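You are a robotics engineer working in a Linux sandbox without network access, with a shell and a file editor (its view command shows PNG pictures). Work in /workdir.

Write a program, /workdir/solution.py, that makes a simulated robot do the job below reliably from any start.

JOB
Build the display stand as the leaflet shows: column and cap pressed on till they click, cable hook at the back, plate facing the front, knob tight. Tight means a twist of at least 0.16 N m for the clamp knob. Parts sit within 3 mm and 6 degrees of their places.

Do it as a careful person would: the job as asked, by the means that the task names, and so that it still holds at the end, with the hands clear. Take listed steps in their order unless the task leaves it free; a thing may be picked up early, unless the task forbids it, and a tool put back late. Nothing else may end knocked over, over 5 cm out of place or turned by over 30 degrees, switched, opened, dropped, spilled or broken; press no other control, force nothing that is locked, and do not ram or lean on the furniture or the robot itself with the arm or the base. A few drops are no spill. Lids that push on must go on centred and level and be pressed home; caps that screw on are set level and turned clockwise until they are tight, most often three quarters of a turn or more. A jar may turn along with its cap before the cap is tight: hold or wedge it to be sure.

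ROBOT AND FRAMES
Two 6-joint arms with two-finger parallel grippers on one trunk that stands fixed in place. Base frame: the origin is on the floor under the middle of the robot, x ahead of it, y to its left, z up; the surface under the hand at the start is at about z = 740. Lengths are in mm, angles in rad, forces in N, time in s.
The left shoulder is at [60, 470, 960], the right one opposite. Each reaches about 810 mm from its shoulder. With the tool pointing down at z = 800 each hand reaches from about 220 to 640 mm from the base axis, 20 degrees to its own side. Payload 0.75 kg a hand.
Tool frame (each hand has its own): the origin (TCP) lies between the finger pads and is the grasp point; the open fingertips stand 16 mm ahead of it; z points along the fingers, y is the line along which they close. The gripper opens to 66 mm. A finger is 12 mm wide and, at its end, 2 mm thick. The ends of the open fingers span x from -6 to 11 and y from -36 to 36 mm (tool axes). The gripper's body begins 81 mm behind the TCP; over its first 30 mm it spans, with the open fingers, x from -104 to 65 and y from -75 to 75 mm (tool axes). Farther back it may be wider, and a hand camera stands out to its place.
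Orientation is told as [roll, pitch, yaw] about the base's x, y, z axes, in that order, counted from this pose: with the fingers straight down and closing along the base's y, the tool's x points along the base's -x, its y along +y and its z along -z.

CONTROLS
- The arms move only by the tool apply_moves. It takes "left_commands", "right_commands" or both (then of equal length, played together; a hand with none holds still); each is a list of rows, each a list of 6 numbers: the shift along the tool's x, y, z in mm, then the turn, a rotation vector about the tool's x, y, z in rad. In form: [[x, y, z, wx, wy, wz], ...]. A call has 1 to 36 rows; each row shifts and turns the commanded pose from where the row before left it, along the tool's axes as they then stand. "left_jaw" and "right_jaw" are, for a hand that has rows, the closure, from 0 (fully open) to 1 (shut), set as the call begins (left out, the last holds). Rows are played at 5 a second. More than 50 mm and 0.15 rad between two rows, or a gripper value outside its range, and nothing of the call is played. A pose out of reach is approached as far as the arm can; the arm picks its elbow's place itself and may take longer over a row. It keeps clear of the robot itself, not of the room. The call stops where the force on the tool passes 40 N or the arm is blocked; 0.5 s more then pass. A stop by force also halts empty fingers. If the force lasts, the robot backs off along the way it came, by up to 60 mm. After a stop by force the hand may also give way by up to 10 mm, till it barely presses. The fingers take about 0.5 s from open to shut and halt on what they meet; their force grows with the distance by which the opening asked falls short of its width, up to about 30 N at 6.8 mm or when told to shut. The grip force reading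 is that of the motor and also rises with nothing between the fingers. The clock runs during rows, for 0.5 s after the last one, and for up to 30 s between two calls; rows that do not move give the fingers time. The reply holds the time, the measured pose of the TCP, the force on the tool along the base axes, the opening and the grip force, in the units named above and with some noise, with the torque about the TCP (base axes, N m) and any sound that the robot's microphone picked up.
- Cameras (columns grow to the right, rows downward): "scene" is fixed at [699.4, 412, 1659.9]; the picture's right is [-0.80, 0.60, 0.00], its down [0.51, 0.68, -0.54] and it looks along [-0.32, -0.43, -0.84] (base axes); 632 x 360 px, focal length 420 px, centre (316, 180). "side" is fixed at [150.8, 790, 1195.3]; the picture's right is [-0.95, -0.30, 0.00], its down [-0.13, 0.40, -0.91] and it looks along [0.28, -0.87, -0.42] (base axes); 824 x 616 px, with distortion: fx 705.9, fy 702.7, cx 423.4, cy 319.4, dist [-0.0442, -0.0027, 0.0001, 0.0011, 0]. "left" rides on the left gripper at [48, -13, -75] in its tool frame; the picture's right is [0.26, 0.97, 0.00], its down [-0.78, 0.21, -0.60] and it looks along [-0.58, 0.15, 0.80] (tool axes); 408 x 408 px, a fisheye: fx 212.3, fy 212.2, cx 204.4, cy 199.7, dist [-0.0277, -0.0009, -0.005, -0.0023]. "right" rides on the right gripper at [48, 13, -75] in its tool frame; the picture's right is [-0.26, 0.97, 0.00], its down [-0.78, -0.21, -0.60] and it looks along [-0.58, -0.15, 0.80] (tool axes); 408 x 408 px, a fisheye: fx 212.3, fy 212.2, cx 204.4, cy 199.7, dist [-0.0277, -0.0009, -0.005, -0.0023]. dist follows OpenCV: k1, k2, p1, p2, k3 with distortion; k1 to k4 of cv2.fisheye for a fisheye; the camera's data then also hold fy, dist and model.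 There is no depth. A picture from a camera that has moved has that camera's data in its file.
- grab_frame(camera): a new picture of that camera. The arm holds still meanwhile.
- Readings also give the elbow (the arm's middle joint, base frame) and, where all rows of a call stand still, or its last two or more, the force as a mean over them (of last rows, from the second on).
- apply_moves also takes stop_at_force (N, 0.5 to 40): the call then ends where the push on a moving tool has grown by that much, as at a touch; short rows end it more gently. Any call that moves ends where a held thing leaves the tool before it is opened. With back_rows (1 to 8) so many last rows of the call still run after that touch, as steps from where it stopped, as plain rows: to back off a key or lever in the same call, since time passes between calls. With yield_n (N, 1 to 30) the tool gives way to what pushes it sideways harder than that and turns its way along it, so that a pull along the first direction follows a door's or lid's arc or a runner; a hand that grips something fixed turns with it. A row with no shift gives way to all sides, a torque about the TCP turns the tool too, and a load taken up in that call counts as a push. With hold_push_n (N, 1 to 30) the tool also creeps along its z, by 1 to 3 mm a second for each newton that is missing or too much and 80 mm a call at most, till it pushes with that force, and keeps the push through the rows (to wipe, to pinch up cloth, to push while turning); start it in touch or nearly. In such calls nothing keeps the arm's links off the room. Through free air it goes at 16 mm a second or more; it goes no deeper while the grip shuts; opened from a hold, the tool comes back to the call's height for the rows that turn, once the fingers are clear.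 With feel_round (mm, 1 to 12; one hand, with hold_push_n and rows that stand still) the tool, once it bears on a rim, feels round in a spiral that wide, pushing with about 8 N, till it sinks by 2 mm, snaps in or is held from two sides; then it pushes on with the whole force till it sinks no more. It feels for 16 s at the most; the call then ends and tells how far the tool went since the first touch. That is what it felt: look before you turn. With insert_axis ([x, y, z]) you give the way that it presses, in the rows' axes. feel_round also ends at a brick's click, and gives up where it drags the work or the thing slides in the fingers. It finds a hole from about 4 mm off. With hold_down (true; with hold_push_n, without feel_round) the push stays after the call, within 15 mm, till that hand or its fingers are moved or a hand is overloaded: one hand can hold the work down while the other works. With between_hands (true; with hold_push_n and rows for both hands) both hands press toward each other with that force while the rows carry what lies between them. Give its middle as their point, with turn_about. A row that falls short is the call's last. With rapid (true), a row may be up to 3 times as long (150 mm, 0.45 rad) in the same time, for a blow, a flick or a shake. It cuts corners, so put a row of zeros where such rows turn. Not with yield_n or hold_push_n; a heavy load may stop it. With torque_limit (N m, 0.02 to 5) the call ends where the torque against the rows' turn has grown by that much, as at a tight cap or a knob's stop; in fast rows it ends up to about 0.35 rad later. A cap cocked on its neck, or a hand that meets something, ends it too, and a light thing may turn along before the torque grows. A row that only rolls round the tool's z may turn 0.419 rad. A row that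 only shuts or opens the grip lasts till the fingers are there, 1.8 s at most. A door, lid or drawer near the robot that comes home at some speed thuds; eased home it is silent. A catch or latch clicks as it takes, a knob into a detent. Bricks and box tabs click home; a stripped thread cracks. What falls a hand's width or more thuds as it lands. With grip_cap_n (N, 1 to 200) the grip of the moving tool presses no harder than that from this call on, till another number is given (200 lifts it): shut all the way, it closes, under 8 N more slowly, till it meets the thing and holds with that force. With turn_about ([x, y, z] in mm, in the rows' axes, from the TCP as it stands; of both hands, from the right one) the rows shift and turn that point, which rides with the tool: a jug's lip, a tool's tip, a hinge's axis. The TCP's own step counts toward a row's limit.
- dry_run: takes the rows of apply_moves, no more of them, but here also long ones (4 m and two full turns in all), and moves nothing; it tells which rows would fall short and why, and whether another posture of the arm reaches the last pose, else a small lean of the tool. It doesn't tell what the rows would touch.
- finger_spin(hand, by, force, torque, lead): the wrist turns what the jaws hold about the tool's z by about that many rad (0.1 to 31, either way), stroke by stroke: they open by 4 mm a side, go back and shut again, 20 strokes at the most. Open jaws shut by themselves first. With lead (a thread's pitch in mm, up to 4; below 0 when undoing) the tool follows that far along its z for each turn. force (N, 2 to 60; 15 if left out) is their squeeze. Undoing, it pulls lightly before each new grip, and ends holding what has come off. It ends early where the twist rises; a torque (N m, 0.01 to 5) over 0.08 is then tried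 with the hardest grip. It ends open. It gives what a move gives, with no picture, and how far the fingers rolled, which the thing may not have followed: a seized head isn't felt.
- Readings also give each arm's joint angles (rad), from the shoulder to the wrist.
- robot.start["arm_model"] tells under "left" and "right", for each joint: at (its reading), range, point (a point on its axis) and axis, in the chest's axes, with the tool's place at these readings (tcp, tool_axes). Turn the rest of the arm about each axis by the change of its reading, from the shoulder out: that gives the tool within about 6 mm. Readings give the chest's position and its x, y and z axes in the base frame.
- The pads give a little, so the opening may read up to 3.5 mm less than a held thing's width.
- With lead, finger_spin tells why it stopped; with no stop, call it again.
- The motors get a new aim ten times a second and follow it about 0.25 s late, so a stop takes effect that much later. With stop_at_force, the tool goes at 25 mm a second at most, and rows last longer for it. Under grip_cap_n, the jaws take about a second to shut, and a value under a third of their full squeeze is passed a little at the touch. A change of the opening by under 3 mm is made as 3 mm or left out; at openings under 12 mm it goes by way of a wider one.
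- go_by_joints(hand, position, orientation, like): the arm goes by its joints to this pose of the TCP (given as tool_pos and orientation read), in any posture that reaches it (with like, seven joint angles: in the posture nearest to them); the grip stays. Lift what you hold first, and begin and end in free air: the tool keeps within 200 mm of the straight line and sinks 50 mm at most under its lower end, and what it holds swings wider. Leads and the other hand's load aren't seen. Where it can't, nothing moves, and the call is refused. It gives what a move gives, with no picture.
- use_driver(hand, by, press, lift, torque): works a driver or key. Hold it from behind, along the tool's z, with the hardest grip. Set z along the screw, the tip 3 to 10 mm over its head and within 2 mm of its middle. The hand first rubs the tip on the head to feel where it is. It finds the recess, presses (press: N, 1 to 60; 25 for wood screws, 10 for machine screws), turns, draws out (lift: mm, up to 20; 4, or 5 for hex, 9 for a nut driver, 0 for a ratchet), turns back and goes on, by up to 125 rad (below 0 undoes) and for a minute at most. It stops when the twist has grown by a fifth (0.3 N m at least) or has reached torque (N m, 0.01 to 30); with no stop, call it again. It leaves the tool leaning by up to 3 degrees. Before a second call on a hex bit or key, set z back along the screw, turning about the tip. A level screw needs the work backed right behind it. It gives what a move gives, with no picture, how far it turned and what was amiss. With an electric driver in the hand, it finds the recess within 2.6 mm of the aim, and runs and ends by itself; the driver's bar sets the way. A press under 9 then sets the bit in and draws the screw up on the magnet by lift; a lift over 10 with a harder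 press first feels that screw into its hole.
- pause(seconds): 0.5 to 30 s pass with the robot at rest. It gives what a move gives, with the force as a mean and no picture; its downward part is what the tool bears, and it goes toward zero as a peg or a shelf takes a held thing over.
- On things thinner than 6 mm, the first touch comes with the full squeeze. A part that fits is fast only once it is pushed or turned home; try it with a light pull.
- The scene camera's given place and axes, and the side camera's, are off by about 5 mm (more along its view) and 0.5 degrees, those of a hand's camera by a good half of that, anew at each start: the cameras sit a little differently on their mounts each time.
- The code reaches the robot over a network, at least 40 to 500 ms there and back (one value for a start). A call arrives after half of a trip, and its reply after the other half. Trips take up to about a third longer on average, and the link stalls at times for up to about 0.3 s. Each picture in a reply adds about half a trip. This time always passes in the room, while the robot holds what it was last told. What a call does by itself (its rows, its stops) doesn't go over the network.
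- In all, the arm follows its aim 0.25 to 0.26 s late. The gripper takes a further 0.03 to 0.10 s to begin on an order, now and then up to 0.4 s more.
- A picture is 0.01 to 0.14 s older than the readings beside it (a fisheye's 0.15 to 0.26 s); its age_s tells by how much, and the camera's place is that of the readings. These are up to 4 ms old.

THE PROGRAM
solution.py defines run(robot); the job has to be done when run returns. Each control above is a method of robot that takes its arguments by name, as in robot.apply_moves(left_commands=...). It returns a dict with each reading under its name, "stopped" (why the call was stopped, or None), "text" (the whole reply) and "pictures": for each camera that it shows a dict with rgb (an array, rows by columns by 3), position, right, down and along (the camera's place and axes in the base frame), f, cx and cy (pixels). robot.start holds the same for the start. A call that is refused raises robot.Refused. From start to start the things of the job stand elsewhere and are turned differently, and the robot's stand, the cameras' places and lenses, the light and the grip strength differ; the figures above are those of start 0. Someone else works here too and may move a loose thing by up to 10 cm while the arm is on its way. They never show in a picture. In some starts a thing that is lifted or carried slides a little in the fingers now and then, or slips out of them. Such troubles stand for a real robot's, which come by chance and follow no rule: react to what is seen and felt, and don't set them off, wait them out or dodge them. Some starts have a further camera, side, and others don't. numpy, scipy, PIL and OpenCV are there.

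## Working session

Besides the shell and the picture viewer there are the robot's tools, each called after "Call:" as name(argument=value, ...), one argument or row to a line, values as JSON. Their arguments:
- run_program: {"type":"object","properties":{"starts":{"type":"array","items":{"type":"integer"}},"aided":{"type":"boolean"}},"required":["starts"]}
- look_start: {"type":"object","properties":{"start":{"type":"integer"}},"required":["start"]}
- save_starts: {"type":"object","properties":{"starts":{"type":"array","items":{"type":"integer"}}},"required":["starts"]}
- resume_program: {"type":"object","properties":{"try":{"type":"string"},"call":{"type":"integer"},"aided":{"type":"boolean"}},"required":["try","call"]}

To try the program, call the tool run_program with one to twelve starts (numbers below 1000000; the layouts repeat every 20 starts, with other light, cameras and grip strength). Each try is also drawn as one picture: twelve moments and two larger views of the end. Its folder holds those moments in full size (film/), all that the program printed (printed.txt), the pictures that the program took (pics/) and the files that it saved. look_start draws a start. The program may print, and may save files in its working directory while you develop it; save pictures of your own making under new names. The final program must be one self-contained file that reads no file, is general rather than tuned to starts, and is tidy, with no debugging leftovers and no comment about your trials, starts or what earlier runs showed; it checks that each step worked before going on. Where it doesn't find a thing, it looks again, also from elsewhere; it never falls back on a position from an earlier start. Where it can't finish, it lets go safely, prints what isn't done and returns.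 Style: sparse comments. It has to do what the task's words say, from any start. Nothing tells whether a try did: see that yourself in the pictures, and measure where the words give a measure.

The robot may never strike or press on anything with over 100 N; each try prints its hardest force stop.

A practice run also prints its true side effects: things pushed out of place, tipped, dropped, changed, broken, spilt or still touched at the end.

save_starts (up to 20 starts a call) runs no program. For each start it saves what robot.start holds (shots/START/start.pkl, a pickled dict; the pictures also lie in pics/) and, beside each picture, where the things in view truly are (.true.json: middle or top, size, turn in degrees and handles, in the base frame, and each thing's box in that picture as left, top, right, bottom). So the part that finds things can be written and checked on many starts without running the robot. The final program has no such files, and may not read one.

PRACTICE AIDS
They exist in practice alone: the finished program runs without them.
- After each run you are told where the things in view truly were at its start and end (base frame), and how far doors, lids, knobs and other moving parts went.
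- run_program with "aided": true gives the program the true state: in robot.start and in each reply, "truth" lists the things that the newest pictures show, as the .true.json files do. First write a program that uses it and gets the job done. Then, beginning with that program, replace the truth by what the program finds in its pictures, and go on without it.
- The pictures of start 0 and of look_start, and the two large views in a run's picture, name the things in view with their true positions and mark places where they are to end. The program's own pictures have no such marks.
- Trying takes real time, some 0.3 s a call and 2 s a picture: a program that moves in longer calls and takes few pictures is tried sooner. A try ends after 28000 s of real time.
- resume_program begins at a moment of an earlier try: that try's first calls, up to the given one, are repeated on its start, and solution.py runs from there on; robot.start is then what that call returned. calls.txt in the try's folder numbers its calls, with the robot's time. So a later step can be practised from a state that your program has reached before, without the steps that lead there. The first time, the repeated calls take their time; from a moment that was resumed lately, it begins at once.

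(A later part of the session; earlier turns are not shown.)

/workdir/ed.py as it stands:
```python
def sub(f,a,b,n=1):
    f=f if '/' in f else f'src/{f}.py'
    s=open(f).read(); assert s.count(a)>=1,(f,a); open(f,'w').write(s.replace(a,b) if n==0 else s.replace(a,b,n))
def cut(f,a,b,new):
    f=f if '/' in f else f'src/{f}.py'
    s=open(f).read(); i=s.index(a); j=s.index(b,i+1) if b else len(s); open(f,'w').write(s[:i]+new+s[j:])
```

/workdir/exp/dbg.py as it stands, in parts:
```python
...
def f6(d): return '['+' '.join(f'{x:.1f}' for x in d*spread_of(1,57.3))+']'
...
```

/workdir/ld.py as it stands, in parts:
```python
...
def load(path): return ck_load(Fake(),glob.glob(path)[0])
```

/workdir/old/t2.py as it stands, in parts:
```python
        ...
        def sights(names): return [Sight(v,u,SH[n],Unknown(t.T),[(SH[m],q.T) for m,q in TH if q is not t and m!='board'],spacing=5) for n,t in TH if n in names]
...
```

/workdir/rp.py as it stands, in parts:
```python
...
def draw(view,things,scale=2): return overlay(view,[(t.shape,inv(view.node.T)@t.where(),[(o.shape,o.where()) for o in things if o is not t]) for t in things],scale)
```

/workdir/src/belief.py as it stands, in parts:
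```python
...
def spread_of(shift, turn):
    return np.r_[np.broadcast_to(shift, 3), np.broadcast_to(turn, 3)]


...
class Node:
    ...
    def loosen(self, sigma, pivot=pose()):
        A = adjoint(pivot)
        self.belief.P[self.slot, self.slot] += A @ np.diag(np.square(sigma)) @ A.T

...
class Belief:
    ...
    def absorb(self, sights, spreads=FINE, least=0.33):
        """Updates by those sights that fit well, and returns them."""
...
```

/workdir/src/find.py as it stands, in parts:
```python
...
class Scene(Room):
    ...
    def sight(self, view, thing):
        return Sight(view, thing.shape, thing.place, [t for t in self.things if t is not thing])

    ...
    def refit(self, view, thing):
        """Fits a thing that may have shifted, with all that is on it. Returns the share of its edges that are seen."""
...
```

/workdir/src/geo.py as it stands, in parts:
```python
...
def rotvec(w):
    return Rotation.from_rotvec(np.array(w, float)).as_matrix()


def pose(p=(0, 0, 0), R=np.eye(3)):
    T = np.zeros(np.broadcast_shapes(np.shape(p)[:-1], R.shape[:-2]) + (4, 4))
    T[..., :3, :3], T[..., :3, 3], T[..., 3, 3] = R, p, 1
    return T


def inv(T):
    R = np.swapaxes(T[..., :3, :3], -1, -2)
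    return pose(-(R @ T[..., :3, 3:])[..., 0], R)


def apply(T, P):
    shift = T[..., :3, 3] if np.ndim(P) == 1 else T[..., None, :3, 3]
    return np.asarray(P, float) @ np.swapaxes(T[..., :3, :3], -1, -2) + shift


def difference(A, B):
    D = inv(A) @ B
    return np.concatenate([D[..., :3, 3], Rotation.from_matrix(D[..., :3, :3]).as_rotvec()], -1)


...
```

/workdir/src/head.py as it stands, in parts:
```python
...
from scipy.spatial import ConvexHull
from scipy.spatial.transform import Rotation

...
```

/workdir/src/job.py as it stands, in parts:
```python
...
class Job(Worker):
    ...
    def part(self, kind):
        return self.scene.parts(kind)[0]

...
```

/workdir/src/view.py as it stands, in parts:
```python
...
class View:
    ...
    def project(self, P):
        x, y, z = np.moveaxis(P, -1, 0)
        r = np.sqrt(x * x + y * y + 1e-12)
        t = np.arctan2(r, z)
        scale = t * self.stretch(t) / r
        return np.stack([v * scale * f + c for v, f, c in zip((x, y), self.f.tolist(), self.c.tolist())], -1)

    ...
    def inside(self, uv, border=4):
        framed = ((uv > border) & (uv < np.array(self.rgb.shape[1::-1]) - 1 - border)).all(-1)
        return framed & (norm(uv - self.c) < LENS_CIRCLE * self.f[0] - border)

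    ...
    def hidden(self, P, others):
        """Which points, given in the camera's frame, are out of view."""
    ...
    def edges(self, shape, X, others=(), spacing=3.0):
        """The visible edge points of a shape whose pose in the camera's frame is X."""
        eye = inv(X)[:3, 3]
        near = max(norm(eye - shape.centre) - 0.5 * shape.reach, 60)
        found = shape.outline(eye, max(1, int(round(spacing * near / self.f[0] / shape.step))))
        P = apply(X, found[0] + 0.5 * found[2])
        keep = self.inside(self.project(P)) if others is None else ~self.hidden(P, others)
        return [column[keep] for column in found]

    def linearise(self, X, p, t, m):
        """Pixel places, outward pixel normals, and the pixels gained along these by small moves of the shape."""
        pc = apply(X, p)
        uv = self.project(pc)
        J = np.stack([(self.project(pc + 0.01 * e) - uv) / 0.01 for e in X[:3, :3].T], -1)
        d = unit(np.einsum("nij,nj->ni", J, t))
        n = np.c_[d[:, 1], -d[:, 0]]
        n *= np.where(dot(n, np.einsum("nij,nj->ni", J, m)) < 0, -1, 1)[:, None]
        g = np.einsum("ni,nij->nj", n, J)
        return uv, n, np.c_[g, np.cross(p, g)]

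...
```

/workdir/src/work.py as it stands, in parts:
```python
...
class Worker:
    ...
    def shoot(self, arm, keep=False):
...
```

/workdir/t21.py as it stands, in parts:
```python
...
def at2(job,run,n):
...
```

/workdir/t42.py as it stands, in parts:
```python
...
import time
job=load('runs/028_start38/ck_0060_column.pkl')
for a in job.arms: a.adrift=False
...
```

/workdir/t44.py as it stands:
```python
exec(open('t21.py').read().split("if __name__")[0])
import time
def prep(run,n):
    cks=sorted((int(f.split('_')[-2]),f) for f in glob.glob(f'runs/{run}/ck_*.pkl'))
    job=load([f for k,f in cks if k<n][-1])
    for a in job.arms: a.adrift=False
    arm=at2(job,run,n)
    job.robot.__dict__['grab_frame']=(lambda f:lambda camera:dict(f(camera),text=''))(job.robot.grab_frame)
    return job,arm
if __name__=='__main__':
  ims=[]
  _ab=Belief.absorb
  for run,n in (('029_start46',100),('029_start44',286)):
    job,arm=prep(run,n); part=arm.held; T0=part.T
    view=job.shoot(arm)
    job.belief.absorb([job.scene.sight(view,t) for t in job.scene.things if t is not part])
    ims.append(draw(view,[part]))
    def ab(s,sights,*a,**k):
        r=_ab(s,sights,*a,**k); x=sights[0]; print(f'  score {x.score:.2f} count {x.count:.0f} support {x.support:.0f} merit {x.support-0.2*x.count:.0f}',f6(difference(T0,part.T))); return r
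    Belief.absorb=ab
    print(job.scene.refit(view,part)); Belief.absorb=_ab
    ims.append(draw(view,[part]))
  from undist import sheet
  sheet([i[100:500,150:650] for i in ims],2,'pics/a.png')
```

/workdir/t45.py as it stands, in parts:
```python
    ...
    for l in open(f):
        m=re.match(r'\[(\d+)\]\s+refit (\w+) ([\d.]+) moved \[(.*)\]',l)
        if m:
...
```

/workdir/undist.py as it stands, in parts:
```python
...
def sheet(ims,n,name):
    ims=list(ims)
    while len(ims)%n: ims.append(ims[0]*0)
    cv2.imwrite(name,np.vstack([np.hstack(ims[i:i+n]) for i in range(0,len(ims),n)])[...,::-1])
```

```bash
cd /workdir; cat > t46.py <<'E'
exec(open('t44.py').read().split("if __name__=='__main__':\n  ims")[0])
CASES=[('028_start22',243),('028_start30',208),('028_start35',117),('028_start35',124),('028_start37',149),('028_start38',63),
('029_start40',62),('029_start40',68),('029_start43',169),('029_start43',215),('029_start44',91),('029_start44',286),('029_start46',100),
('029_start47',103),('029_start47',125),('029_start47',128),('029_start47',132),('029_start47',196),('029_start52',130),('029_start53',177),('029_start53',298),
('029_start58',56),('029_start58',100),('029_start58',212),('029_start58',340)]
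def logged(run,n):
    for l in open(f'runs/{run}/printed.txt'):
        m=re.match(r'\[(\d+)\]\s+refit (\w+) ([\d.]+) moved \[(.*)\]',l)
        if m and int(m[1])==n: return np.array(m[4].split(),float)/spread_of(1,57.3)
def held_case(run,n):
    job,arm=prep(run,n)
    if not arm.held:
        cks=sorted((int(f.split('_')[-2]),f) for f in glob.glob(f'runs/{run}/ck_*.pkl'))
        job,arm=prep(run,[k for k,f in cks if k>=n][0]+0.5) if 0 else (None,None)
        job=load([f for k,f in cks if k>=n][0])
        for a in job.arms: a.adrift=False
        arm=at2(job,run,n)
        job.robot.__dict__['grab_frame']=(lambda f:lambda camera:dict(f(camera),text=''))(job.robot.grab_frame)
        d=logged(run,n); arm.held.T=arm.held.T@inv(pose(d[:3],rotvec(d[3:]))); arm.held.loosen(spread_of(1,0.02))
    view=job.shoot(arm)
    job.belief.absorb([job.scene.sight(view,t) for t in job.scene.things if t is not arm.held])
    return job,arm,view
if __name__=='__main__':
  ims=[]; _ab=Belief.absorb
  from undist import sheet
  for i in (list(map(int,sys.argv[1:])) or range(len(CASES))):
    run,n=CASES[i]
    job,arm,view=held_case(run,n); part=arm.held; T0=part.T
    a=draw(view,[part]); print(i,run,n,part.kind,'logged',f6(logged(run,n)))
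    def ab(s,sights,*a,**k):
        r=_ab(s,sights,*a,**k); x=sights[0]; print(f'    score {x.score:.2f} count {x.count:.0f} support {x.support:.0f} merit {x.support-0.2*x.count:.0f}',f6(difference(T0,part.T))); return r
    Belief.absorb=ab
    r=job.scene.refit(view,part); Belief.absorb=_ab
    print('  ->',round(r,2),f6(difference(T0,part.T)))
    b=draw(view,[part])
    for im in (a,b):
        im=im[170:560,190:630].copy(); cv2.putText(im,f'{i} {run[4:]} {n}',(5,18),0,0.55,(255,255,0),2); ims.append(im)
  for k in range(0,len(ims),12): sheet(ims[k:k+12],4,f'pics/a{k//12}.png')
E
time python3 t46.py > o1.txt; cat o1.txt
```

```text
0 028_start22 243 washer logged [1.7 -0.0 1.4 0.3 -10.8 -0.7]
    score 0.39 count 66 support 27 merit 14 [0.2 -0.0 0.1 -0.0 -0.1 0.0]
    score 0.44 count 68 support 31 merit 17 [0.7 0.1 -0.2 0.0 -2.6 0.0]
    score 0.70 count 71 support 51 merit 37 [2.3 -0.3 2.7 -0.3 -12.7 -0.2]
  -> 0.7 [2.3 -0.3 2.7 -0.3 -12.7 -0.2]
1 028_start30 208 spacer logged [3.6 0.1 1.8 0.3 -9.7 0.2]
    score 0.21 count 286 support 62 merit 5 [0.0 0.0 0.0 0.0 0.0 0.0]
    score 0.74 count 180 support 136 merit 100 [3.7 0.1 1.8 0.2 -9.8 0.3]
  -> 0.74 [3.7 0.1 1.8 0.2 -9.8 0.3]
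2 028_start35 117 boot logged [-0.1 -7.3 -6.2 -23.6 -0.2 0.1]
    score 0.55 count 287 support 159 merit 102 [0.1 0.6 -0.1 -0.8 -0.3 0.1]
    score 0.55 count 287 support 159 merit 101 [-0.0 0.7 -0.1 -0.9 -0.1 0.4]
    score 0.73 count 306 support 224 merit 163 [-0.1 -17.2 -8.0 -39.8 -0.3 0.1]
  -> 0.73 [-0.1 -17.2 -8.0 -39.8 -0.3 0.1]
3 028_start35 124 boot logged [-0.0 5.4 11.9 6.7 0.3 0.4]
    score 0.11 count 286 support 32 merit -25 [0.0 0.0 0.0 0.0 0.0 0.0]
    score 0.78 count 173 support 137 merit 103 [-0.1 5.7 11.7 6.6 0.4 0.5]
  -> 0.78 [-0.1 5.7 11.7 6.6 0.4 0.5]
4 028_start37 149 spacer logged [1.5 0.4 -10.5 0.1 2.2 0.0]
    score 0.24 count 280 support 68 merit 12 [0.0 0.0 0.0 0.0 0.0 0.0]
    score 0.57 count 253 support 145 merit 94 [1.5 0.4 -10.5 0.1 2.2 0.0]
  -> 0.57 [1.5 0.4 -10.5 0.1 2.2 0.0]
5 028_start38 63 column logged [34.0 -1.0 2.4 -1.1 -16.6 0.2]
    score 0.14 count 253 support 35 merit -15 [0.0 0.0 0.0 0.0 0.0 0.0]
    score 0.27 count 241 support 66 merit 17 [0.0 0.0 0.0 0.0 0.0 0.0]
    score 0.76 count 194 support 149 merit 110 [31.7 0.6 -44.2 0.2 -7.1 0.1]
  -> 0.76 [31.7 0.6 -44.2 0.2 -7.1 0.1]
6 029_start40 62 boot logged [6.1 -0.2 -6.0 0.2 -22.6 -0.7]
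    score 0.53 count 287 support 155 merit 98 [-1.2 0.2 0.0 0.4 -1.1 -0.8]
    score 0.53 count 287 support 153 merit 96 [-1.5 0.0 -0.1 0.4 -1.0 -0.7]
    score 0.75 count 171 support 130 merit 95 [15.2 -0.5 -8.1 0.3 -38.1 -0.9]
    score 0.52 count 287 support 150 merit 92 [-1.8 -0.1 -0.2 0.3 -0.9 -0.5]
    score 0.64 count 287 support 187 merit 129 [6.1 -0.4 -6.0 0.1 -22.6 -0.3]
  -> 0.64 [6.1 -0.4 -6.0 0.1 -22.6 -0.3]
7 029_start40 68 boot logged [-3.6 0.1 8.3 -0.0 4.6 0.0]
    score 0.15 count 175 support 28 merit -7 [0.0 0.0 0.0 0.0 0.0 0.0]
    score 0.87 count 287 support 253 merit 195 [-3.7 0.1 8.2 -0.1 4.5 -0.0]
  -> 0.87 [-3.7 0.1 8.2 -0.1 4.5 -0.0]
8 029_start43 169 spacer logged [-6.0 -0.4 3.2 0.1 66.9 0.6]
    score 0.53 count 302 support 162 merit 101 [0.2 -0.1 -0.2 -0.1 -0.0 -0.0]
    score 0.55 count 301 support 166 merit 106 [0.6 -0.3 -1.5 -0.6 -0.8 -0.1]
    score 0.64 count 156 support 102 merit 71 [-4.4 0.3 -0.9 -0.3 66.9 0.3]
    score 0.56 count 300 support 170 merit 110 [0.7 -0.4 -1.6 -0.5 -0.8 -0.2]
    score 0.56 count 299 support 169 merit 109 [0.7 -0.4 -1.7 -0.6 -0.9 -0.1]
  -> 0.53 [0.2 -0.1 -0.2 -0.1 -0.0 -0.0]
9 029_start43 215 spacer logged [16.9 0.4 16.0 0.2 -87.1 0.6]
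    score 0.29 count 273 support 80 merit 25 [0.0 0.0 0.0 0.0 0.0 0.0]
    score 0.43 count 279 support 121 merit 65 [3.0 -0.3 4.8 -0.9 -3.5 0.5]
    score 0.49 count 262 support 129 merit 76 [3.3 -1.2 4.8 -0.9 -3.3 0.3]
    score 0.58 count 100 support 60 merit 40 [3.3 -0.6 0.7 -1.4 6.9 -0.1]
    score 0.43 count 267 support 116 merit 63 [20.5 -0.2 6.1 -0.7 -65.4 0.9]
  -> 0.49 [3.3 -1.2 4.8 -0.9 -3.3 0.3]
10 029_start44 91 boot logged [-22.7 -0.1 -1.9 0.0 -14.7 -0.0]
    score 0.43 count 287 support 124 merit 67 [-0.1 -0.1 -0.1 0.0 0.1 0.1]
    score 0.44 count 287 support 127 merit 70 [-0.4 -0.3 -0.2 -0.0 0.4 0.1]
    score 0.44 count 302 support 134 merit 74 [-0.4 -0.2 -0.2 0.3 0.3 -0.1]
    score 0.58 count 271 support 159 merit 104 [-21.9 -0.1 -1.7 0.0 -14.7 0.1]
  -> 0.58 [-21.9 -0.1 -1.7 0.0 -14.7 0.1]
11 029_start44 286 clip logged [8.4 0.0 -11.3 -0.6 -37.2 0.1]
    score 0.46 count 293 support 137 merit 78 [0.2 -0.1 -0.1 -0.1 -0.1 0.1]
    score 0.47 count 293 support 138 merit 80 [0.5 -0.1 -0.1 0.0 -0.2 0.3]
    score 0.61 count 240 support 147 merit 99 [8.7 -0.2 -11.2 -0.7 -37.2 0.5]
  -> 0.61 [8.7 -0.2 -11.2 -0.7 -37.2 0.5]
12 029_start46 100 clip logged [5.5 0.2 -13.1 -0.2 -37.3 0.1]
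    score 0.51 count 293 support 150 merit 91 [-0.2 0.0 -0.0 -0.0 0.4 -0.0]
    score 0.53 count 295 support 158 merit 99 [-1.7 -0.0 -0.9 -0.1 0.9 -0.2]
    score 0.68 count 243 support 167 merit 118 [5.5 -0.1 -13.1 -0.3 -37.3 0.4]
  -> 0.68 [5.5 -0.1 -13.1 -0.3 -37.3 0.4]
13 029_start47 103 boot logged [-0.2 0.8 2.3 -8.1 0.2 0.2]
    score 0.24 count 287 support 71 merit 13 [0.0 0.0 0.0 0.0 0.0 0.0]
    score 0.85 count 287 support 246 merit 189 [-0.1 0.4 2.1 -9.8 0.2 0.2]
  -> 0.85 [-0.1 0.4 2.1 -9.8 0.2 0.2]
14 029_start47 125 boot logged [0.7 15.2 2.5 -13.9 0.0 0.5]
    score 0.52 count 287 support 151 merit 94 [-0.0 0.0 -0.0 0.0 0.1 0.1]
    score 0.52 count 287 support 151 merit 93 [-0.0 0.1 -0.0 0.1 0.2 0.3]
    score 0.50 count 287 support 145 merit 87 [0.2 0.3 -0.2 0.1 -0.1 -0.0]
    score 0.64 count 274 support 177 merit 122 [0.5 20.7 1.1 -13.9 -0.0 0.2]
  -> 0.64 [0.5 20.7 1.1 -13.9 -0.0 0.2]
15 029_start47 128 boot logged [-0.7 -14.1 -6.0 14.2 0.3 0.3]
    score 0.39 count 167 support 66 merit 32 [-0.0 0.2 -0.3 -0.1 0.2 0.0]
    score 0.53 count 278 support 148 merit 93 [-0.0 0.6 -0.6 -0.2 1.3 0.2]
    score 0.68 count 172 support 118 merit 84 [0.0 26.7 -0.7 -0.6 1.0 0.7]
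    score 0.59 count 287 support 170 merit 113 [-0.8 -14.1 -6.0 14.1 0.3 0.2]
  -> 0.59 [-0.8 -14.1 -6.0 14.1 0.3 0.2]
16 029_start47 132 boot logged [0.1 -7.3 -6.9 -23.5 0.1 -0.2]
    score 0.55 count 287 support 159 merit 102 [-0.0 -0.0 -0.2 -0.2 0.1 -0.0]
    score 0.55 count 287 support 159 merit 102 [-0.1 0.0 -0.2 -0.1 0.2 0.1]
    score 0.54 count 287 support 157 merit 100 [-0.0 0.2 -0.3 -0.2 0.0 -0.1]
    score 0.68 count 138 support 96 merit 68 [-0.2 -12.3 -13.3 -40.6 -0.0 -0.8]
    score 0.70 count 173 support 123 merit 88 [0.2 -7.0 -7.2 -23.5 0.1 -0.1]
  -> 0.55 [-0.0 -0.0 -0.2 -0.2 0.1 -0.0]
17 029_start47 196 clip logged [5.1 0.1 -11.8 0.3 -38.3 -0.3]
    score 0.31 count 298 support 92 merit 32 [0.0 0.0 0.0 0.0 0.0 0.0]
    score 0.49 count 300 support 148 merit 88 [-2.9 0.2 0.8 0.3 1.3 -0.4]
    score 0.78 count 156 support 124 merit 93 [3.8 -0.0 -12.6 0.2 -38.3 -0.0]
    score 0.49 count 300 support 149 merit 89 [-3.5 0.3 0.5 0.3 1.5 -0.3]
    score 0.49 count 301 support 149 merit 89 [-3.3 0.3 0.5 0.5 1.5 -0.5]
  -> 0.49 [-2.9 0.2 0.8 0.3 1.3 -0.4]
18 029_start52 130 boot logged [12.8 0.2 -11.9 0.2 -39.6 0.1]
    score 0.54 count 287 support 157 merit 99 [-0.2 0.0 0.0 0.3 -0.8 -0.1]
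    score 0.55 count 287 support 159 merit 101 [-0.1 0.1 0.1 0.4 -0.8 -0.2]
    score 0.74 count 306 support 229 merit 168 [12.7 -0.1 -11.9 0.2 -39.6 0.2]
  -> 0.74 [12.7 -0.1 -11.9 0.2 -39.6 0.2]
19 029_start53 177 boot logged [-0.1 0.5 -0.8 13.1 -0.4 -0.0]
    score 0.35 count 287 support 101 merit 44 [0.0 -0.1 0.2 0.1 -0.1 -0.1]
    score 0.61 count 310 support 190 merit 128 [-0.1 0.9 -0.9 9.8 -0.5 0.1]
  -> 0.61 [-0.1 0.9 -0.9 9.8 -0.5 0.1]
20 029_start53 298 clip logged [-1.0 0.1 -0.7 -1.1 8.9 0.3]
    score 0.26 count 175 support 46 merit 11 [0.0 0.0 0.0 0.0 0.0 0.0]
    score 0.23 count 153 support 36 merit 6 [0.0 0.0 0.0 0.0 0.0 0.0]
    score 0.55 count 154 support 86 merit 56 [-1.4 -0.2 2.5 -1.2 6.4 -0.4]
  -> 0.55 [-1.4 -0.2 2.5 -1.2 6.4 -0.4]
21 029_start58 56 column logged [10.3 0.3 5.4 0.4 -2.4 -1.3]
    score 0.36 count 273 support 99 merit 45 [1.5 0.4 0.7 0.5 0.3 0.2]
    score 0.40 count 258 support 104 merit 52 [2.8 -0.7 1.5 0.1 0.3 -1.1]
    score 0.50 count 264 support 134 merit 81 [8.3 -0.7 5.5 0.1 -1.8 -1.1]
    score 0.63 count 277 support 177 merit 121 [10.3 0.3 5.4 0.4 -2.4 -1.2]
  -> 0.63 [10.3 0.3 5.4 0.4 -2.4 -1.2]
22 029_start58 100 boot logged [-16.9 0.4 -7.0 0.1 40.9 -0.6]
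    score 0.35 count 287 support 100 merit 43 [0.4 0.1 0.3 0.0 0.1 0.1]
    score 0.49 count 287 support 143 merit 85 [0.4 0.2 0.2 0.6 3.5 0.4]
    score 0.62 count 171 support 107 merit 73 [-13.2 0.2 -10.0 0.1 40.9 -0.4]
    score 0.49 count 287 support 143 merit 86 [0.7 0.3 -0.0 0.6 3.7 0.3]
    score 0.70 count 171 support 122 merit 87 [-16.2 0.7 -7.4 0.1 40.9 -0.6]
  -> 0.49 [0.4 0.2 0.2 0.6 3.5 0.4]
23 029_start58 212 clip logged [-27.0 -0.5 -2.7 0.0 -13.6 -0.0]
    score 0.54 count 250 support 136 merit 86 [0.3 0.0 -0.1 0.0 -0.0 0.1]
    score 0.54 count 251 support 136 merit 86 [0.4 0.1 -0.1 0.1 -0.1 0.2]
    score 0.61 count 83 support 53 merit 36 [5.8 0.0 -7.7 0.3 -25.6 0.0]
    score 0.81 count 138 support 114 merit 86 [-25.2 -0.2 -2.1 0.1 -13.6 -0.5]
    score 0.54 count 250 support 136 merit 86 [0.3 0.1 -0.1 0.2 -0.0 0.4]
  -> 0.54 [0.3 0.0 -0.1 0.0 -0.0 0.1]
24 029_start58 340 clip logged [18.6 0.5 -4.7 0.2 18.6 -0.4]
    score 0.48 count 247 support 120 merit 71 [-0.0 0.0 0.8 -0.0 0.4 -0.0]
    score 0.45 count 95 support 44 merit 25 [-0.5 -0.0 3.1 -0.4 0.6 -0.1]
    score 0.81 count 158 support 130 merit 99 [-30.6 -0.0 -0.2 0.0 -5.4 -0.0]
  -> 0.81 [-30.6 -0.0 -0.2 0.0 -5.4 -0.0]
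real	0m33.892s
user	0m34.773s
sys	0m1.230s
```

View /workdir/pics/a0.png

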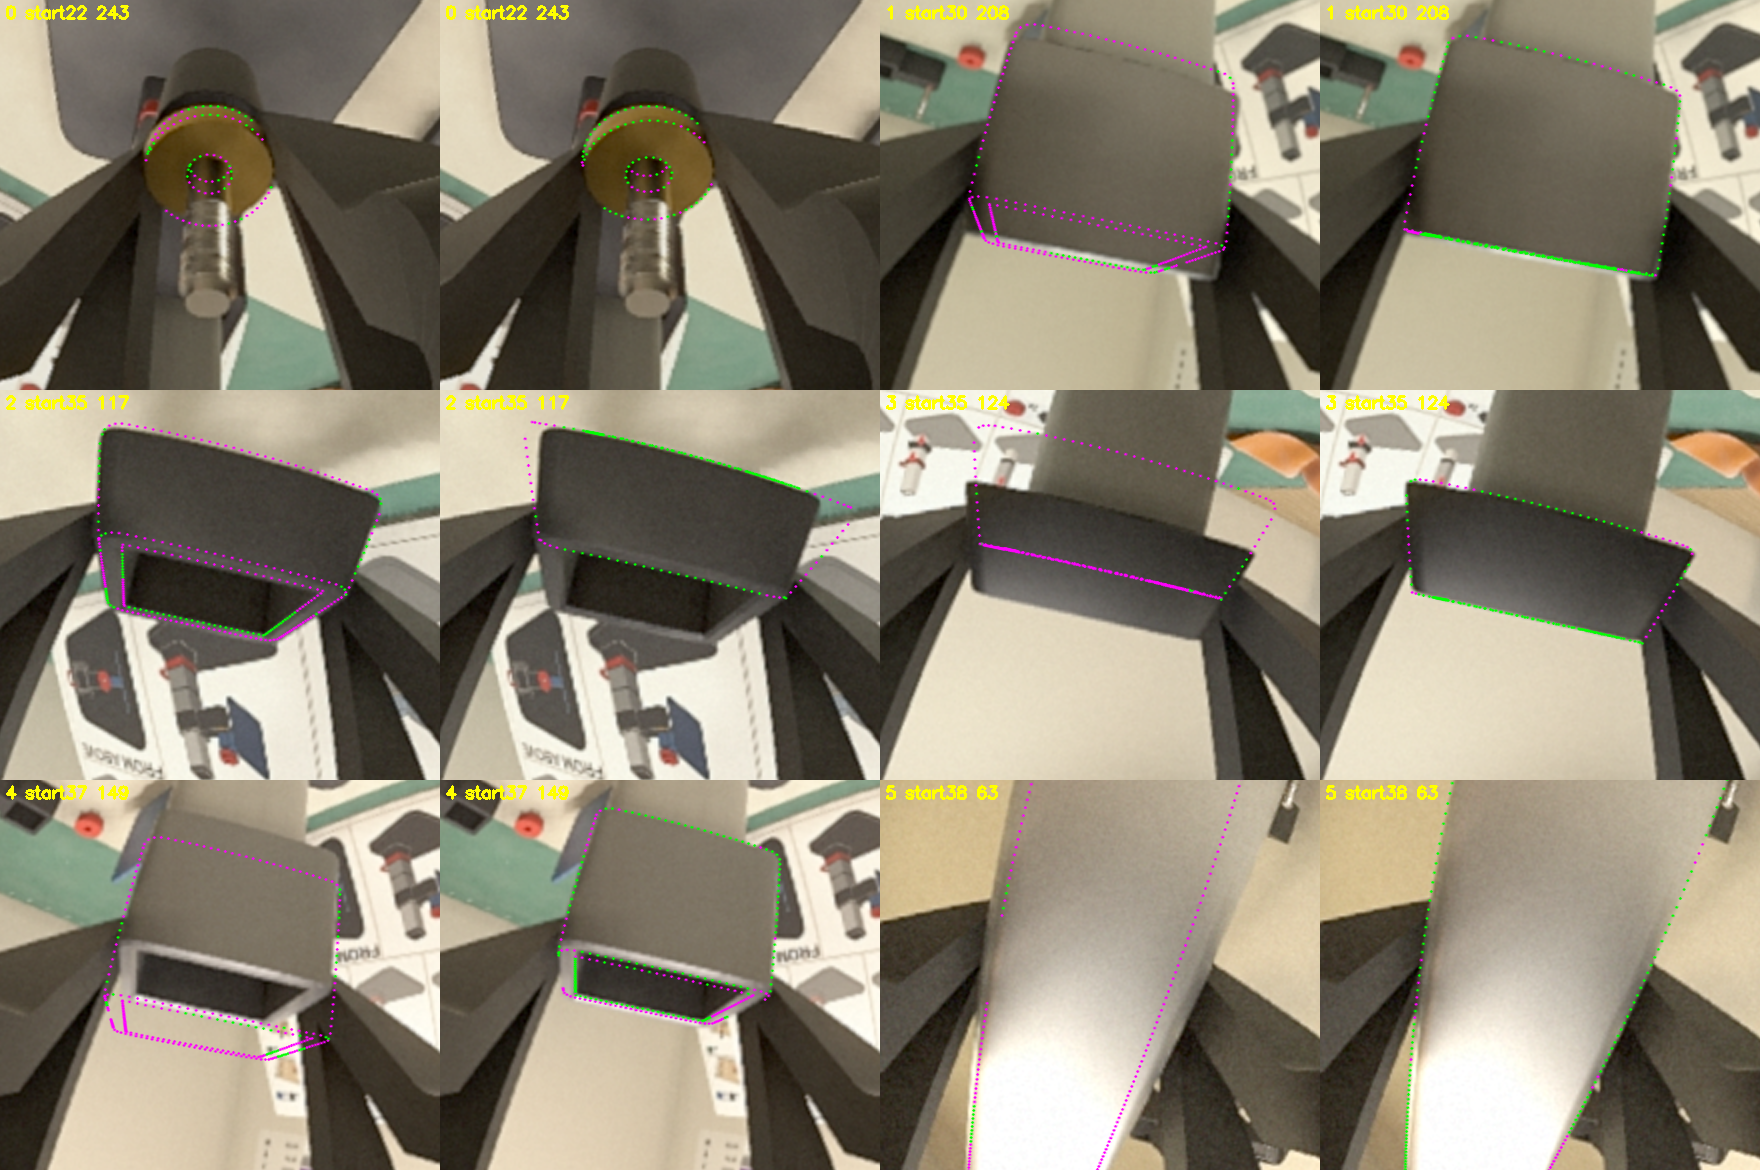

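View /workdir/pics/a1.png

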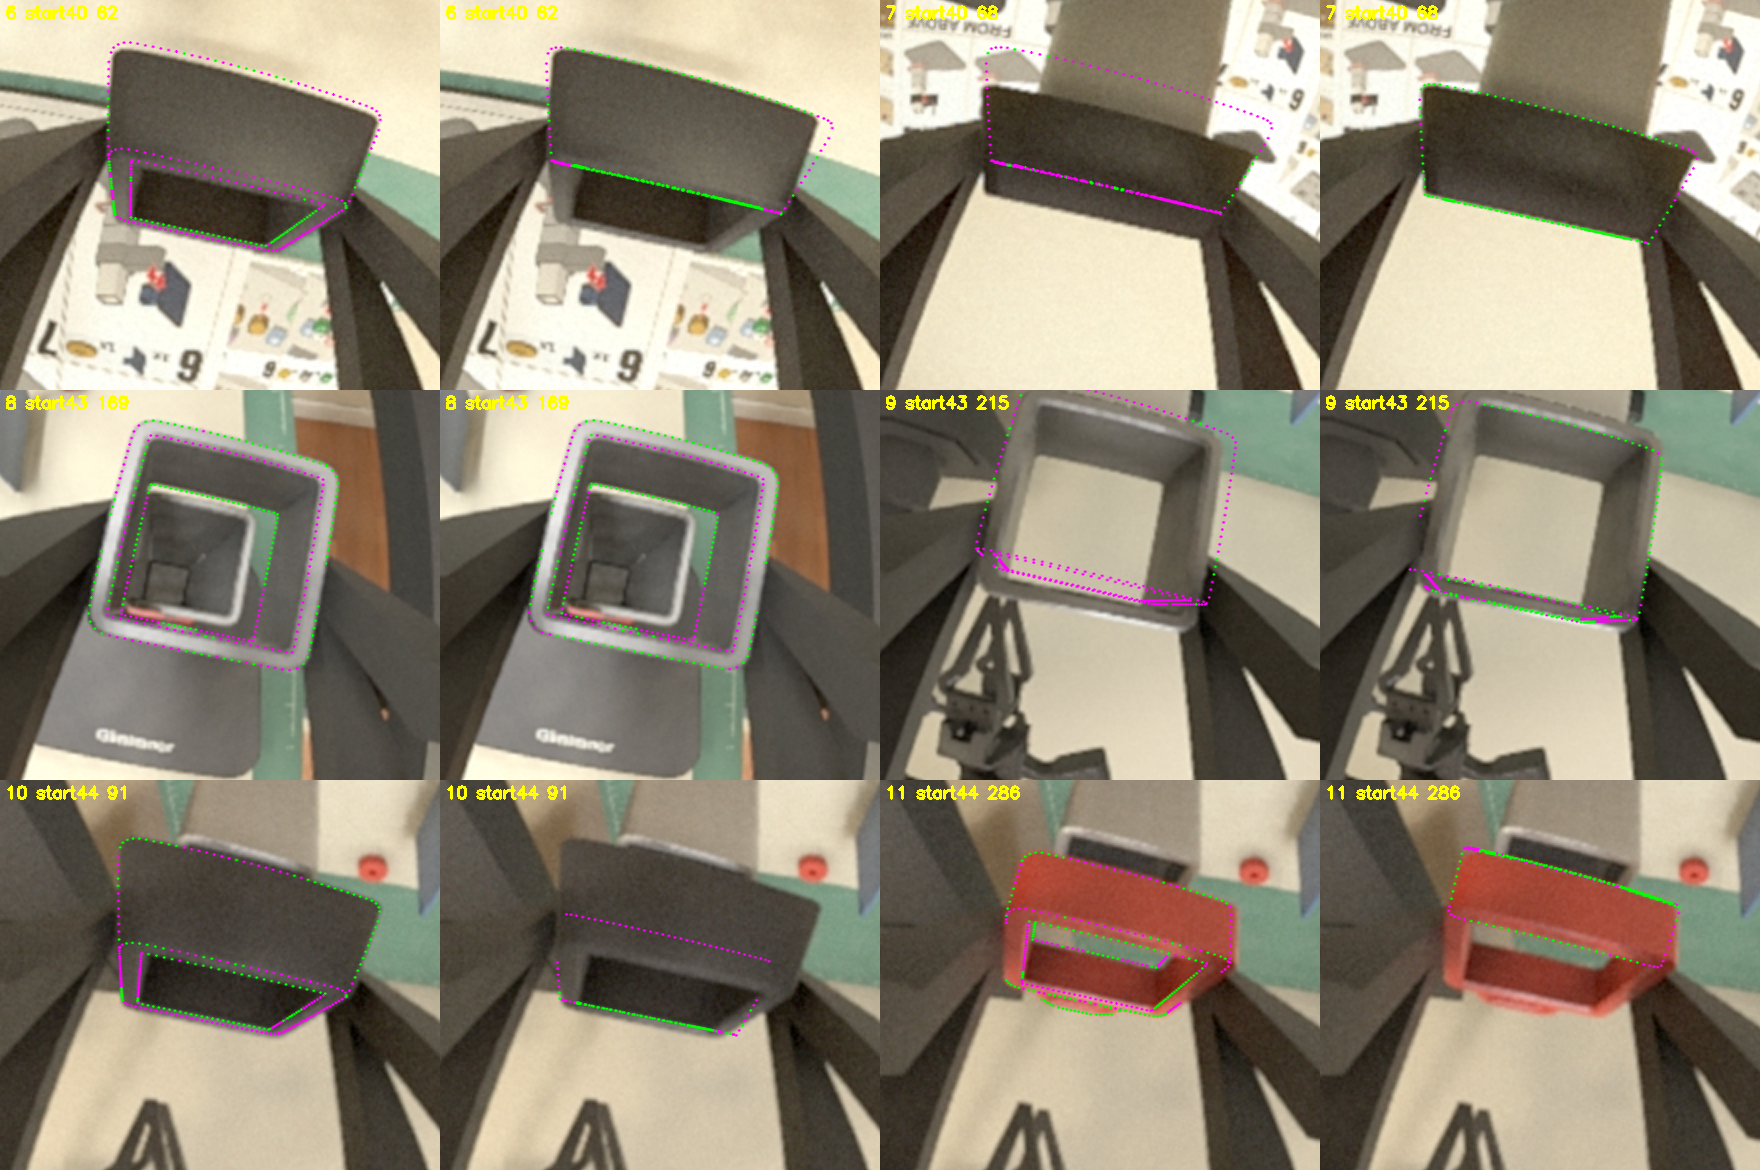

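```bash
cd /workdir; python3 - <<'E'
from ed import *
cut('view','''        P = apply(X, found[0] + 0.5 * found[2])''','''    def linearise''','''        P = apply(X, found[0] + 0.5 * found[2])
        keep = self.inside(self.project(P)) if others is None else ~self.hidden(P, others)
        p, t, m, weight, contour = (column[keep] for column in found)
        # Points that crowd together in the picture share their weight.
        uv = self.project(apply(X, p))
        crowd = np.exp(-cdist(uv, uv, "sqeuclidean").clip(0, 40) / 2.9).sum(1)
        return p, t, m, weight / crowd, contour

''')
sub('head','from scipy.spatial.transform','from scipy.spatial.distance import cdist\nfrom scipy.spatial.transform')
E
time python3 t46.py > o1.txt; cat o1.txt
```

```text
0 028_start22 243 washer logged [1.7 -0.0 1.4 0.3 -10.8 -0.7]
    score 0.39 count 59 support 24 merit 13 [0.3 0.0 0.1 -0.0 -0.2 -0.0]
    score 0.44 count 61 support 28 merit 16 [0.5 0.1 -0.3 -0.0 -2.6 0.0]
    score 0.70 count 65 support 48 merit 34 [2.4 -0.3 2.7 -0.3 -12.8 -0.2]
  -> 0.7 [2.4 -0.3 2.7 -0.3 -12.8 -0.2]
1 028_start30 208 spacer logged [3.6 0.1 1.8 0.3 -9.7 0.2]
    score 0.20 count 192 support 39 merit 0 [0.0 0.0 0.0 0.0 0.0 0.0]
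    score 0.63 count 117 support 76 merit 52 [3.9 0.2 1.9 0.3 -9.8 0.3]
  -> 0.63 [3.9 0.2 1.9 0.3 -9.8 0.3]
2 028_start35 117 boot logged [-0.1 -7.3 -6.2 -23.6 -0.2 0.1]
    score 0.61 count 205 support 126 merit 85 [0.1 0.5 0.0 -0.9 -0.2 0.2]
    score 0.61 count 205 support 126 merit 85 [0.1 0.4 0.0 -1.0 -0.2 0.2]
  -> 0.61 [0.1 0.5 0.0 -0.9 -0.2 0.2]
3 028_start35 124 boot logged [-0.0 5.4 11.9 6.7 0.3 0.4]
    score 0.11 count 104 support 12 merit -9 [0.0 0.0 0.0 0.0 0.0 0.0]
    score 0.58 count 93 support 56 merit 37 [-0.1 0.8 6.7 -5.6 0.2 0.2]
  -> 0.58 [-0.1 0.8 6.7 -5.6 0.2 0.2]
4 028_start37 149 spacer logged [1.5 0.4 -10.5 0.1 2.2 0.0]
    score 0.29 count 177 support 52 merit 17 [0.0 0.0 0.0 0.0 0.0 0.0]
    score 0.54 count 171 support 94 merit 60 [1.3 0.3 -10.3 0.4 2.0 -0.1]
    score 0.57 count 168 support 97 merit 64 [1.9 0.6 -11.1 0.3 2.8 -0.2]
    score 0.57 count 168 support 98 merit 64 [1.9 0.6 -11.1 0.2 2.8 -0.1]
    score 0.41 count 102 support 43 merit 23 [-4.8 0.7 -20.0 0.3 20.9 0.0]
  -> 0.54 [1.3 0.3 -10.3 0.4 2.0 -0.1]
5 028_start38 63 column logged [34.0 -1.0 2.4 -1.1 -16.6 0.2]
    score 0.13 count 191 support 25 merit -13 [0.0 0.0 0.0 0.0 0.0 0.0]
    score 0.16 count 172 support 28 merit -6 [0.0 0.0 0.0 0.0 0.0 0.0]
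    score 0.77 count 167 support 131 merit 97 [31.7 0.7 -44.2 0.2 -7.1 0.1]
  -> 0.77 [31.7 0.7 -44.2 0.2 -7.1 0.1]
6 029_start40 62 boot logged [6.1 -0.2 -6.0 0.2 -22.6 -0.7]
    score 0.59 count 199 support 119 merit 79 [-1.2 0.1 0.0 0.3 -1.1 -0.6]
    score 0.59 count 199 support 119 merit 79 [-1.4 -0.0 -0.0 0.2 -1.0 -0.4]
  -> 0.59 [-1.2 0.1 0.0 0.3 -1.1 -0.6]
7 029_start40 68 boot logged [-3.6 0.1 8.3 -0.0 4.6 0.0]
    score 0.16 count 101 support 17 merit -3 [0.0 0.0 0.0 0.0 0.0 0.0]
    score 0.70 count 94 support 68 merit 49 [-1.6 0.0 5.3 -0.0 -2.5 -0.2]
  -> 0.7 [-1.6 0.0 5.3 -0.0 -2.5 -0.2]
8 029_start43 169 spacer logged [-6.0 -0.4 3.2 0.1 66.9 0.6]
    score 0.53 count 276 support 148 merit 93 [0.2 -0.1 -0.2 -0.0 0.0 -0.1]
    score 0.54 count 277 support 151 merit 96 [0.6 -0.3 -1.5 -0.6 -0.8 -0.1]
    score 0.46 count 80 support 38 merit 22 [-4.1 0.2 -1.3 0.1 66.9 0.6]
    score 0.56 count 277 support 156 merit 100 [0.7 -0.4 -1.7 -0.7 -0.8 -0.1]
    score 0.44 count 81 support 37 merit 21 [-6.5 -0.0 4.2 0.0 66.9 0.6]
  -> 0.53 [0.2 -0.1 -0.2 -0.0 0.0 -0.1]
9 029_start43 215 spacer logged [16.9 0.4 16.0 0.2 -87.1 0.6]
    score 0.25 count 153 support 39 merit 9 [0.0 0.0 0.0 0.0 0.0 0.0]
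    score 0.45 count 154 support 70 merit 40 [3.2 -0.1 4.6 -0.6 -3.3 0.4]
    score 0.50 count 148 support 76 merit 46 [4.0 -0.7 4.6 -0.7 -3.4 1.2]
    score 0.58 count 95 support 57 merit 38 [3.1 -0.5 0.3 -1.3 8.0 0.0]
    score 0.43 count 246 support 108 merit 59 [19.7 -0.2 5.2 -0.7 -63.3 1.0]
  -> 0.43 [19.7 -0.2 5.2 -0.7 -63.3 1.0]
10 029_start44 91 boot logged [-22.7 -0.1 -1.9 0.0 -14.7 -0.0]
    score 0.46 count 196 support 91 merit 52 [0.0 -0.0 -0.1 0.1 0.0 -0.0]
    score 0.46 count 196 support 91 merit 52 [-0.1 -0.1 -0.1 0.1 0.1 -0.0]
    score 0.46 count 196 support 92 merit 53 [-0.3 -0.3 -0.2 0.2 0.2 0.0]
    score 0.36 count 77 support 28 merit 13 [-20.8 0.1 1.1 -0.0 -13.4 0.1]
    score 0.29 count 94 support 28 merit 10 [8.9 -0.1 -14.4 0.3 -37.6 0.3]
  -> 0.46 [0.0 -0.0 -0.1 0.1 0.0 -0.0]
11 029_start44 286 clip logged [8.4 0.0 -11.3 -0.6 -37.2 0.1]
    score 0.47 count 212 support 102 merit 59 [0.4 0.0 0.0 -0.1 -0.1 0.1]
    score 0.47 count 212 support 102 merit 60 [0.9 0.0 0.2 -0.0 -0.3 0.2]
    score 0.56 count 84 support 49 merit 32 [9.0 0.0 -11.1 -0.0 -37.2 -0.5]
    score 0.48 count 213 support 103 merit 60 [1.3 -0.2 0.3 0.3 -0.4 0.2]
    score 0.41 count 90 support 38 merit 20 [1.1 0.0 -11.3 -0.3 -26.3 0.3]
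  -> 0.47 [0.4 0.0 0.0 -0.1 -0.1 0.1]
12 029_start46 100 clip logged [5.5 0.2 -13.1 -0.2 -37.3 0.1]
    score 0.53 count 217 support 116 merit 73 [-0.2 0.0 -0.0 -0.0 0.4 0.0]
    score 0.54 count 217 support 120 merit 76 [-1.6 -0.0 -0.8 -0.0 1.0 -0.2]
    score 0.56 count 85 support 50 merit 33 [5.2 0.1 -13.4 0.0 -37.5 0.0]
    score 0.54 count 217 support 119 merit 76 [-2.0 0.2 -1.0 0.0 1.0 -0.5]
    score 0.54 count 217 support 119 merit 76 [-2.0 0.1 -1.0 -0.0 1.0 -0.4]
  -> 0.53 [-0.2 0.0 -0.0 -0.0 0.4 0.0]
13 029_start47 103 boot logged [-0.2 0.8 2.3 -8.1 0.2 0.2]
    score 0.21 count 185 support 40 merit 3 [0.0 0.0 0.0 0.0 0.0 0.0]
    score 0.82 count 104 support 87 merit 67 [-0.1 0.7 2.1 -9.7 0.1 0.1]
  -> 0.75 [-0.1 0.7 2.1 -9.7 0.1 0.1]
14 029_start47 125 boot logged [0.7 15.2 2.5 -13.9 0.0 0.5]
    score 0.55 count 212 support 119 merit 76 [0.0 0.0 -0.0 -0.0 0.1 0.1]
    score 0.56 count 213 support 120 merit 77 [0.0 0.1 -0.0 0.1 0.2 0.3]
  -> 0.55 [0.0 0.0 -0.0 -0.0 0.1 0.1]
15 029_start47 128 boot logged [-0.7 -14.1 -6.0 14.2 0.3 0.3]
    score 0.29 count 92 support 28 merit 9 [0.0 0.0 0.0 0.0 0.0 0.0]
    score 0.33 count 88 support 30 merit 13 [0.1 0.6 -0.8 -0.4 0.5 0.1]
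    score 0.60 count 78 support 49 merit 33 [0.4 26.2 -1.1 -1.6 0.2 -0.3]
  -> 0.6 [0.4 26.2 -1.1 -1.6 0.2 -0.3]
16 029_start47 132 boot logged [0.1 -7.3 -6.9 -23.5 0.1 -0.2]
    score 0.59 count 212 support 127 merit 85 [-0.0 -0.0 -0.2 -0.2 0.0 -0.1]
    score 0.59 count 213 support 128 merit 85 [-0.1 -0.0 -0.2 -0.2 0.1 -0.0]
  -> 0.59 [-0.0 -0.0 -0.2 -0.2 0.0 -0.1]
17 029_start47 196 clip logged [5.1 0.1 -11.8 0.3 -38.3 -0.3]
    score 0.27 count 232 support 64 merit 18 [0.0 0.0 0.0 0.0 0.0 0.0]
    score 0.49 count 230 support 115 merit 69 [-2.3 0.1 1.1 0.2 1.1 -0.0]
    score 0.66 count 85 support 58 merit 41 [4.3 -0.0 -12.3 0.3 -38.3 -0.1]
    score 0.50 count 230 support 117 merit 71 [-3.1 0.2 0.7 0.4 1.4 -0.4]
    score 0.65 count 79 support 53 merit 37 [0.6 0.0 -10.4 0.4 -28.9 -0.4]
  -> 0.49 [-2.3 0.1 1.1 0.2 1.1 -0.0]
18 029_start52 130 boot logged [12.8 0.2 -11.9 0.2 -39.6 0.1]
    score 0.60 count 208 support 127 merit 86 [-0.1 0.0 0.1 0.2 -0.8 -0.0]
    score 0.61 count 209 support 129 merit 87 [0.0 0.0 0.1 0.2 -0.8 -0.0]
  -> 0.6 [-0.1 0.0 0.1 0.2 -0.8 -0.0]
19 029_start53 177 boot logged [-0.1 0.5 -0.8 13.1 -0.4 -0.0]
    score 0.32 count 200 support 64 merit 24 [0.0 0.0 0.0 0.0 0.0 0.0]
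    score 0.63 count 234 support 149 merit 103 [-0.1 1.1 -1.0 9.8 -0.4 0.2]
  -> 0.63 [-0.1 1.1 -1.0 9.8 -0.4 0.2]
20 029_start53 298 clip logged [-1.0 0.1 -0.7 -1.1 8.9 0.3]
    score 0.25 count 130 support 33 merit 7 [0.0 0.0 0.0 0.0 0.0 0.0]
    score 0.24 count 111 support 27 merit 5 [0.0 0.0 0.0 0.0 0.0 0.0]
    score 0.57 count 116 support 68 merit 45 [-0.3 0.0 2.1 -1.3 6.9 -0.5]
  -> 0.57 [-0.3 0.0 2.1 -1.3 6.9 -0.5]
21 029_start58 56 column logged [10.3 0.3 5.4 0.4 -2.4 -1.3]
    score 0.35 count 208 support 73 merit 31 [0.8 0.4 0.5 0.5 0.8 0.1]
    score 0.39 count 209 support 83 merit 41 [4.1 -0.1 2.2 0.2 -0.1 -0.4]
    score 0.61 count 207 support 128 merit 87 [9.9 0.0 5.6 0.3 -2.3 -0.3]
  -> 0.61 [9.9 0.0 5.6 0.3 -2.3 -0.3]
22 029_start58 100 boot logged [-16.9 0.4 -7.0 0.1 40.9 -0.6]
    score 0.34 count 211 support 73 merit 30 [0.2 -0.0 0.4 0.1 0.1 -0.2]
    score 0.54 count 201 support 110 merit 70 [0.4 0.2 0.2 0.4 3.6 0.2]
    score 0.47 count 104 support 50 merit 29 [-9.6 0.2 -13.3 0.2 40.9 -0.5]
    score 0.59 count 104 support 63 merit 43 [-6.2 0.1 -6.1 0.0 24.9 -0.7]
    score 0.57 count 110 support 64 merit 42 [-16.6 0.6 -7.2 0.1 40.9 -0.6]
  -> 0.54 [0.4 0.2 0.2 0.4 3.6 0.2]
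23 029_start58 212 clip logged [-27.0 -0.5 -2.7 0.0 -13.6 -0.0]
    score 0.54 count 171 support 94 merit 59 [0.2 0.0 -0.1 0.1 0.0 -0.1]
    score 0.55 count 171 support 95 merit 61 [0.4 0.0 -0.1 0.2 -0.0 -0.2]
    score 0.61 count 78 support 49 merit 34 [6.3 -0.1 -8.0 0.2 -26.8 -0.0]
    score 0.55 count 171 support 96 merit 61 [0.2 -0.0 -0.1 0.4 -0.0 -0.1]
    score 0.82 count 57 support 49 merit 38 [-25.8 -0.4 -2.3 0.0 -13.7 -0.1]
  -> 0.54 [0.2 0.0 -0.1 0.1 0.0 -0.1]
24 029_start58 340 clip logged [18.6 0.5 -4.7 0.2 18.6 -0.4]
    score 0.26 count 61 support 17 merit 5 [0.0 0.0 0.0 0.0 0.0 0.0]
    score 0.33 count 57 support 20 merit 8 [0.0 0.0 0.0 0.0 0.0 0.0]
    score 0.54 count 63 support 36 merit 23 [-20.2 0.1 2.7 -0.0 -0.6 -0.1]
    score 0.56 count 219 support 123 merit 80 [22.3 0.4 -4.5 0.4 18.9 -0.8]
  -> 0.56 [22.3 0.4 -4.5 0.4 18.9 -0.8]
real	0m35.214s
user	0m35.879s
sys	0m1.205s
```

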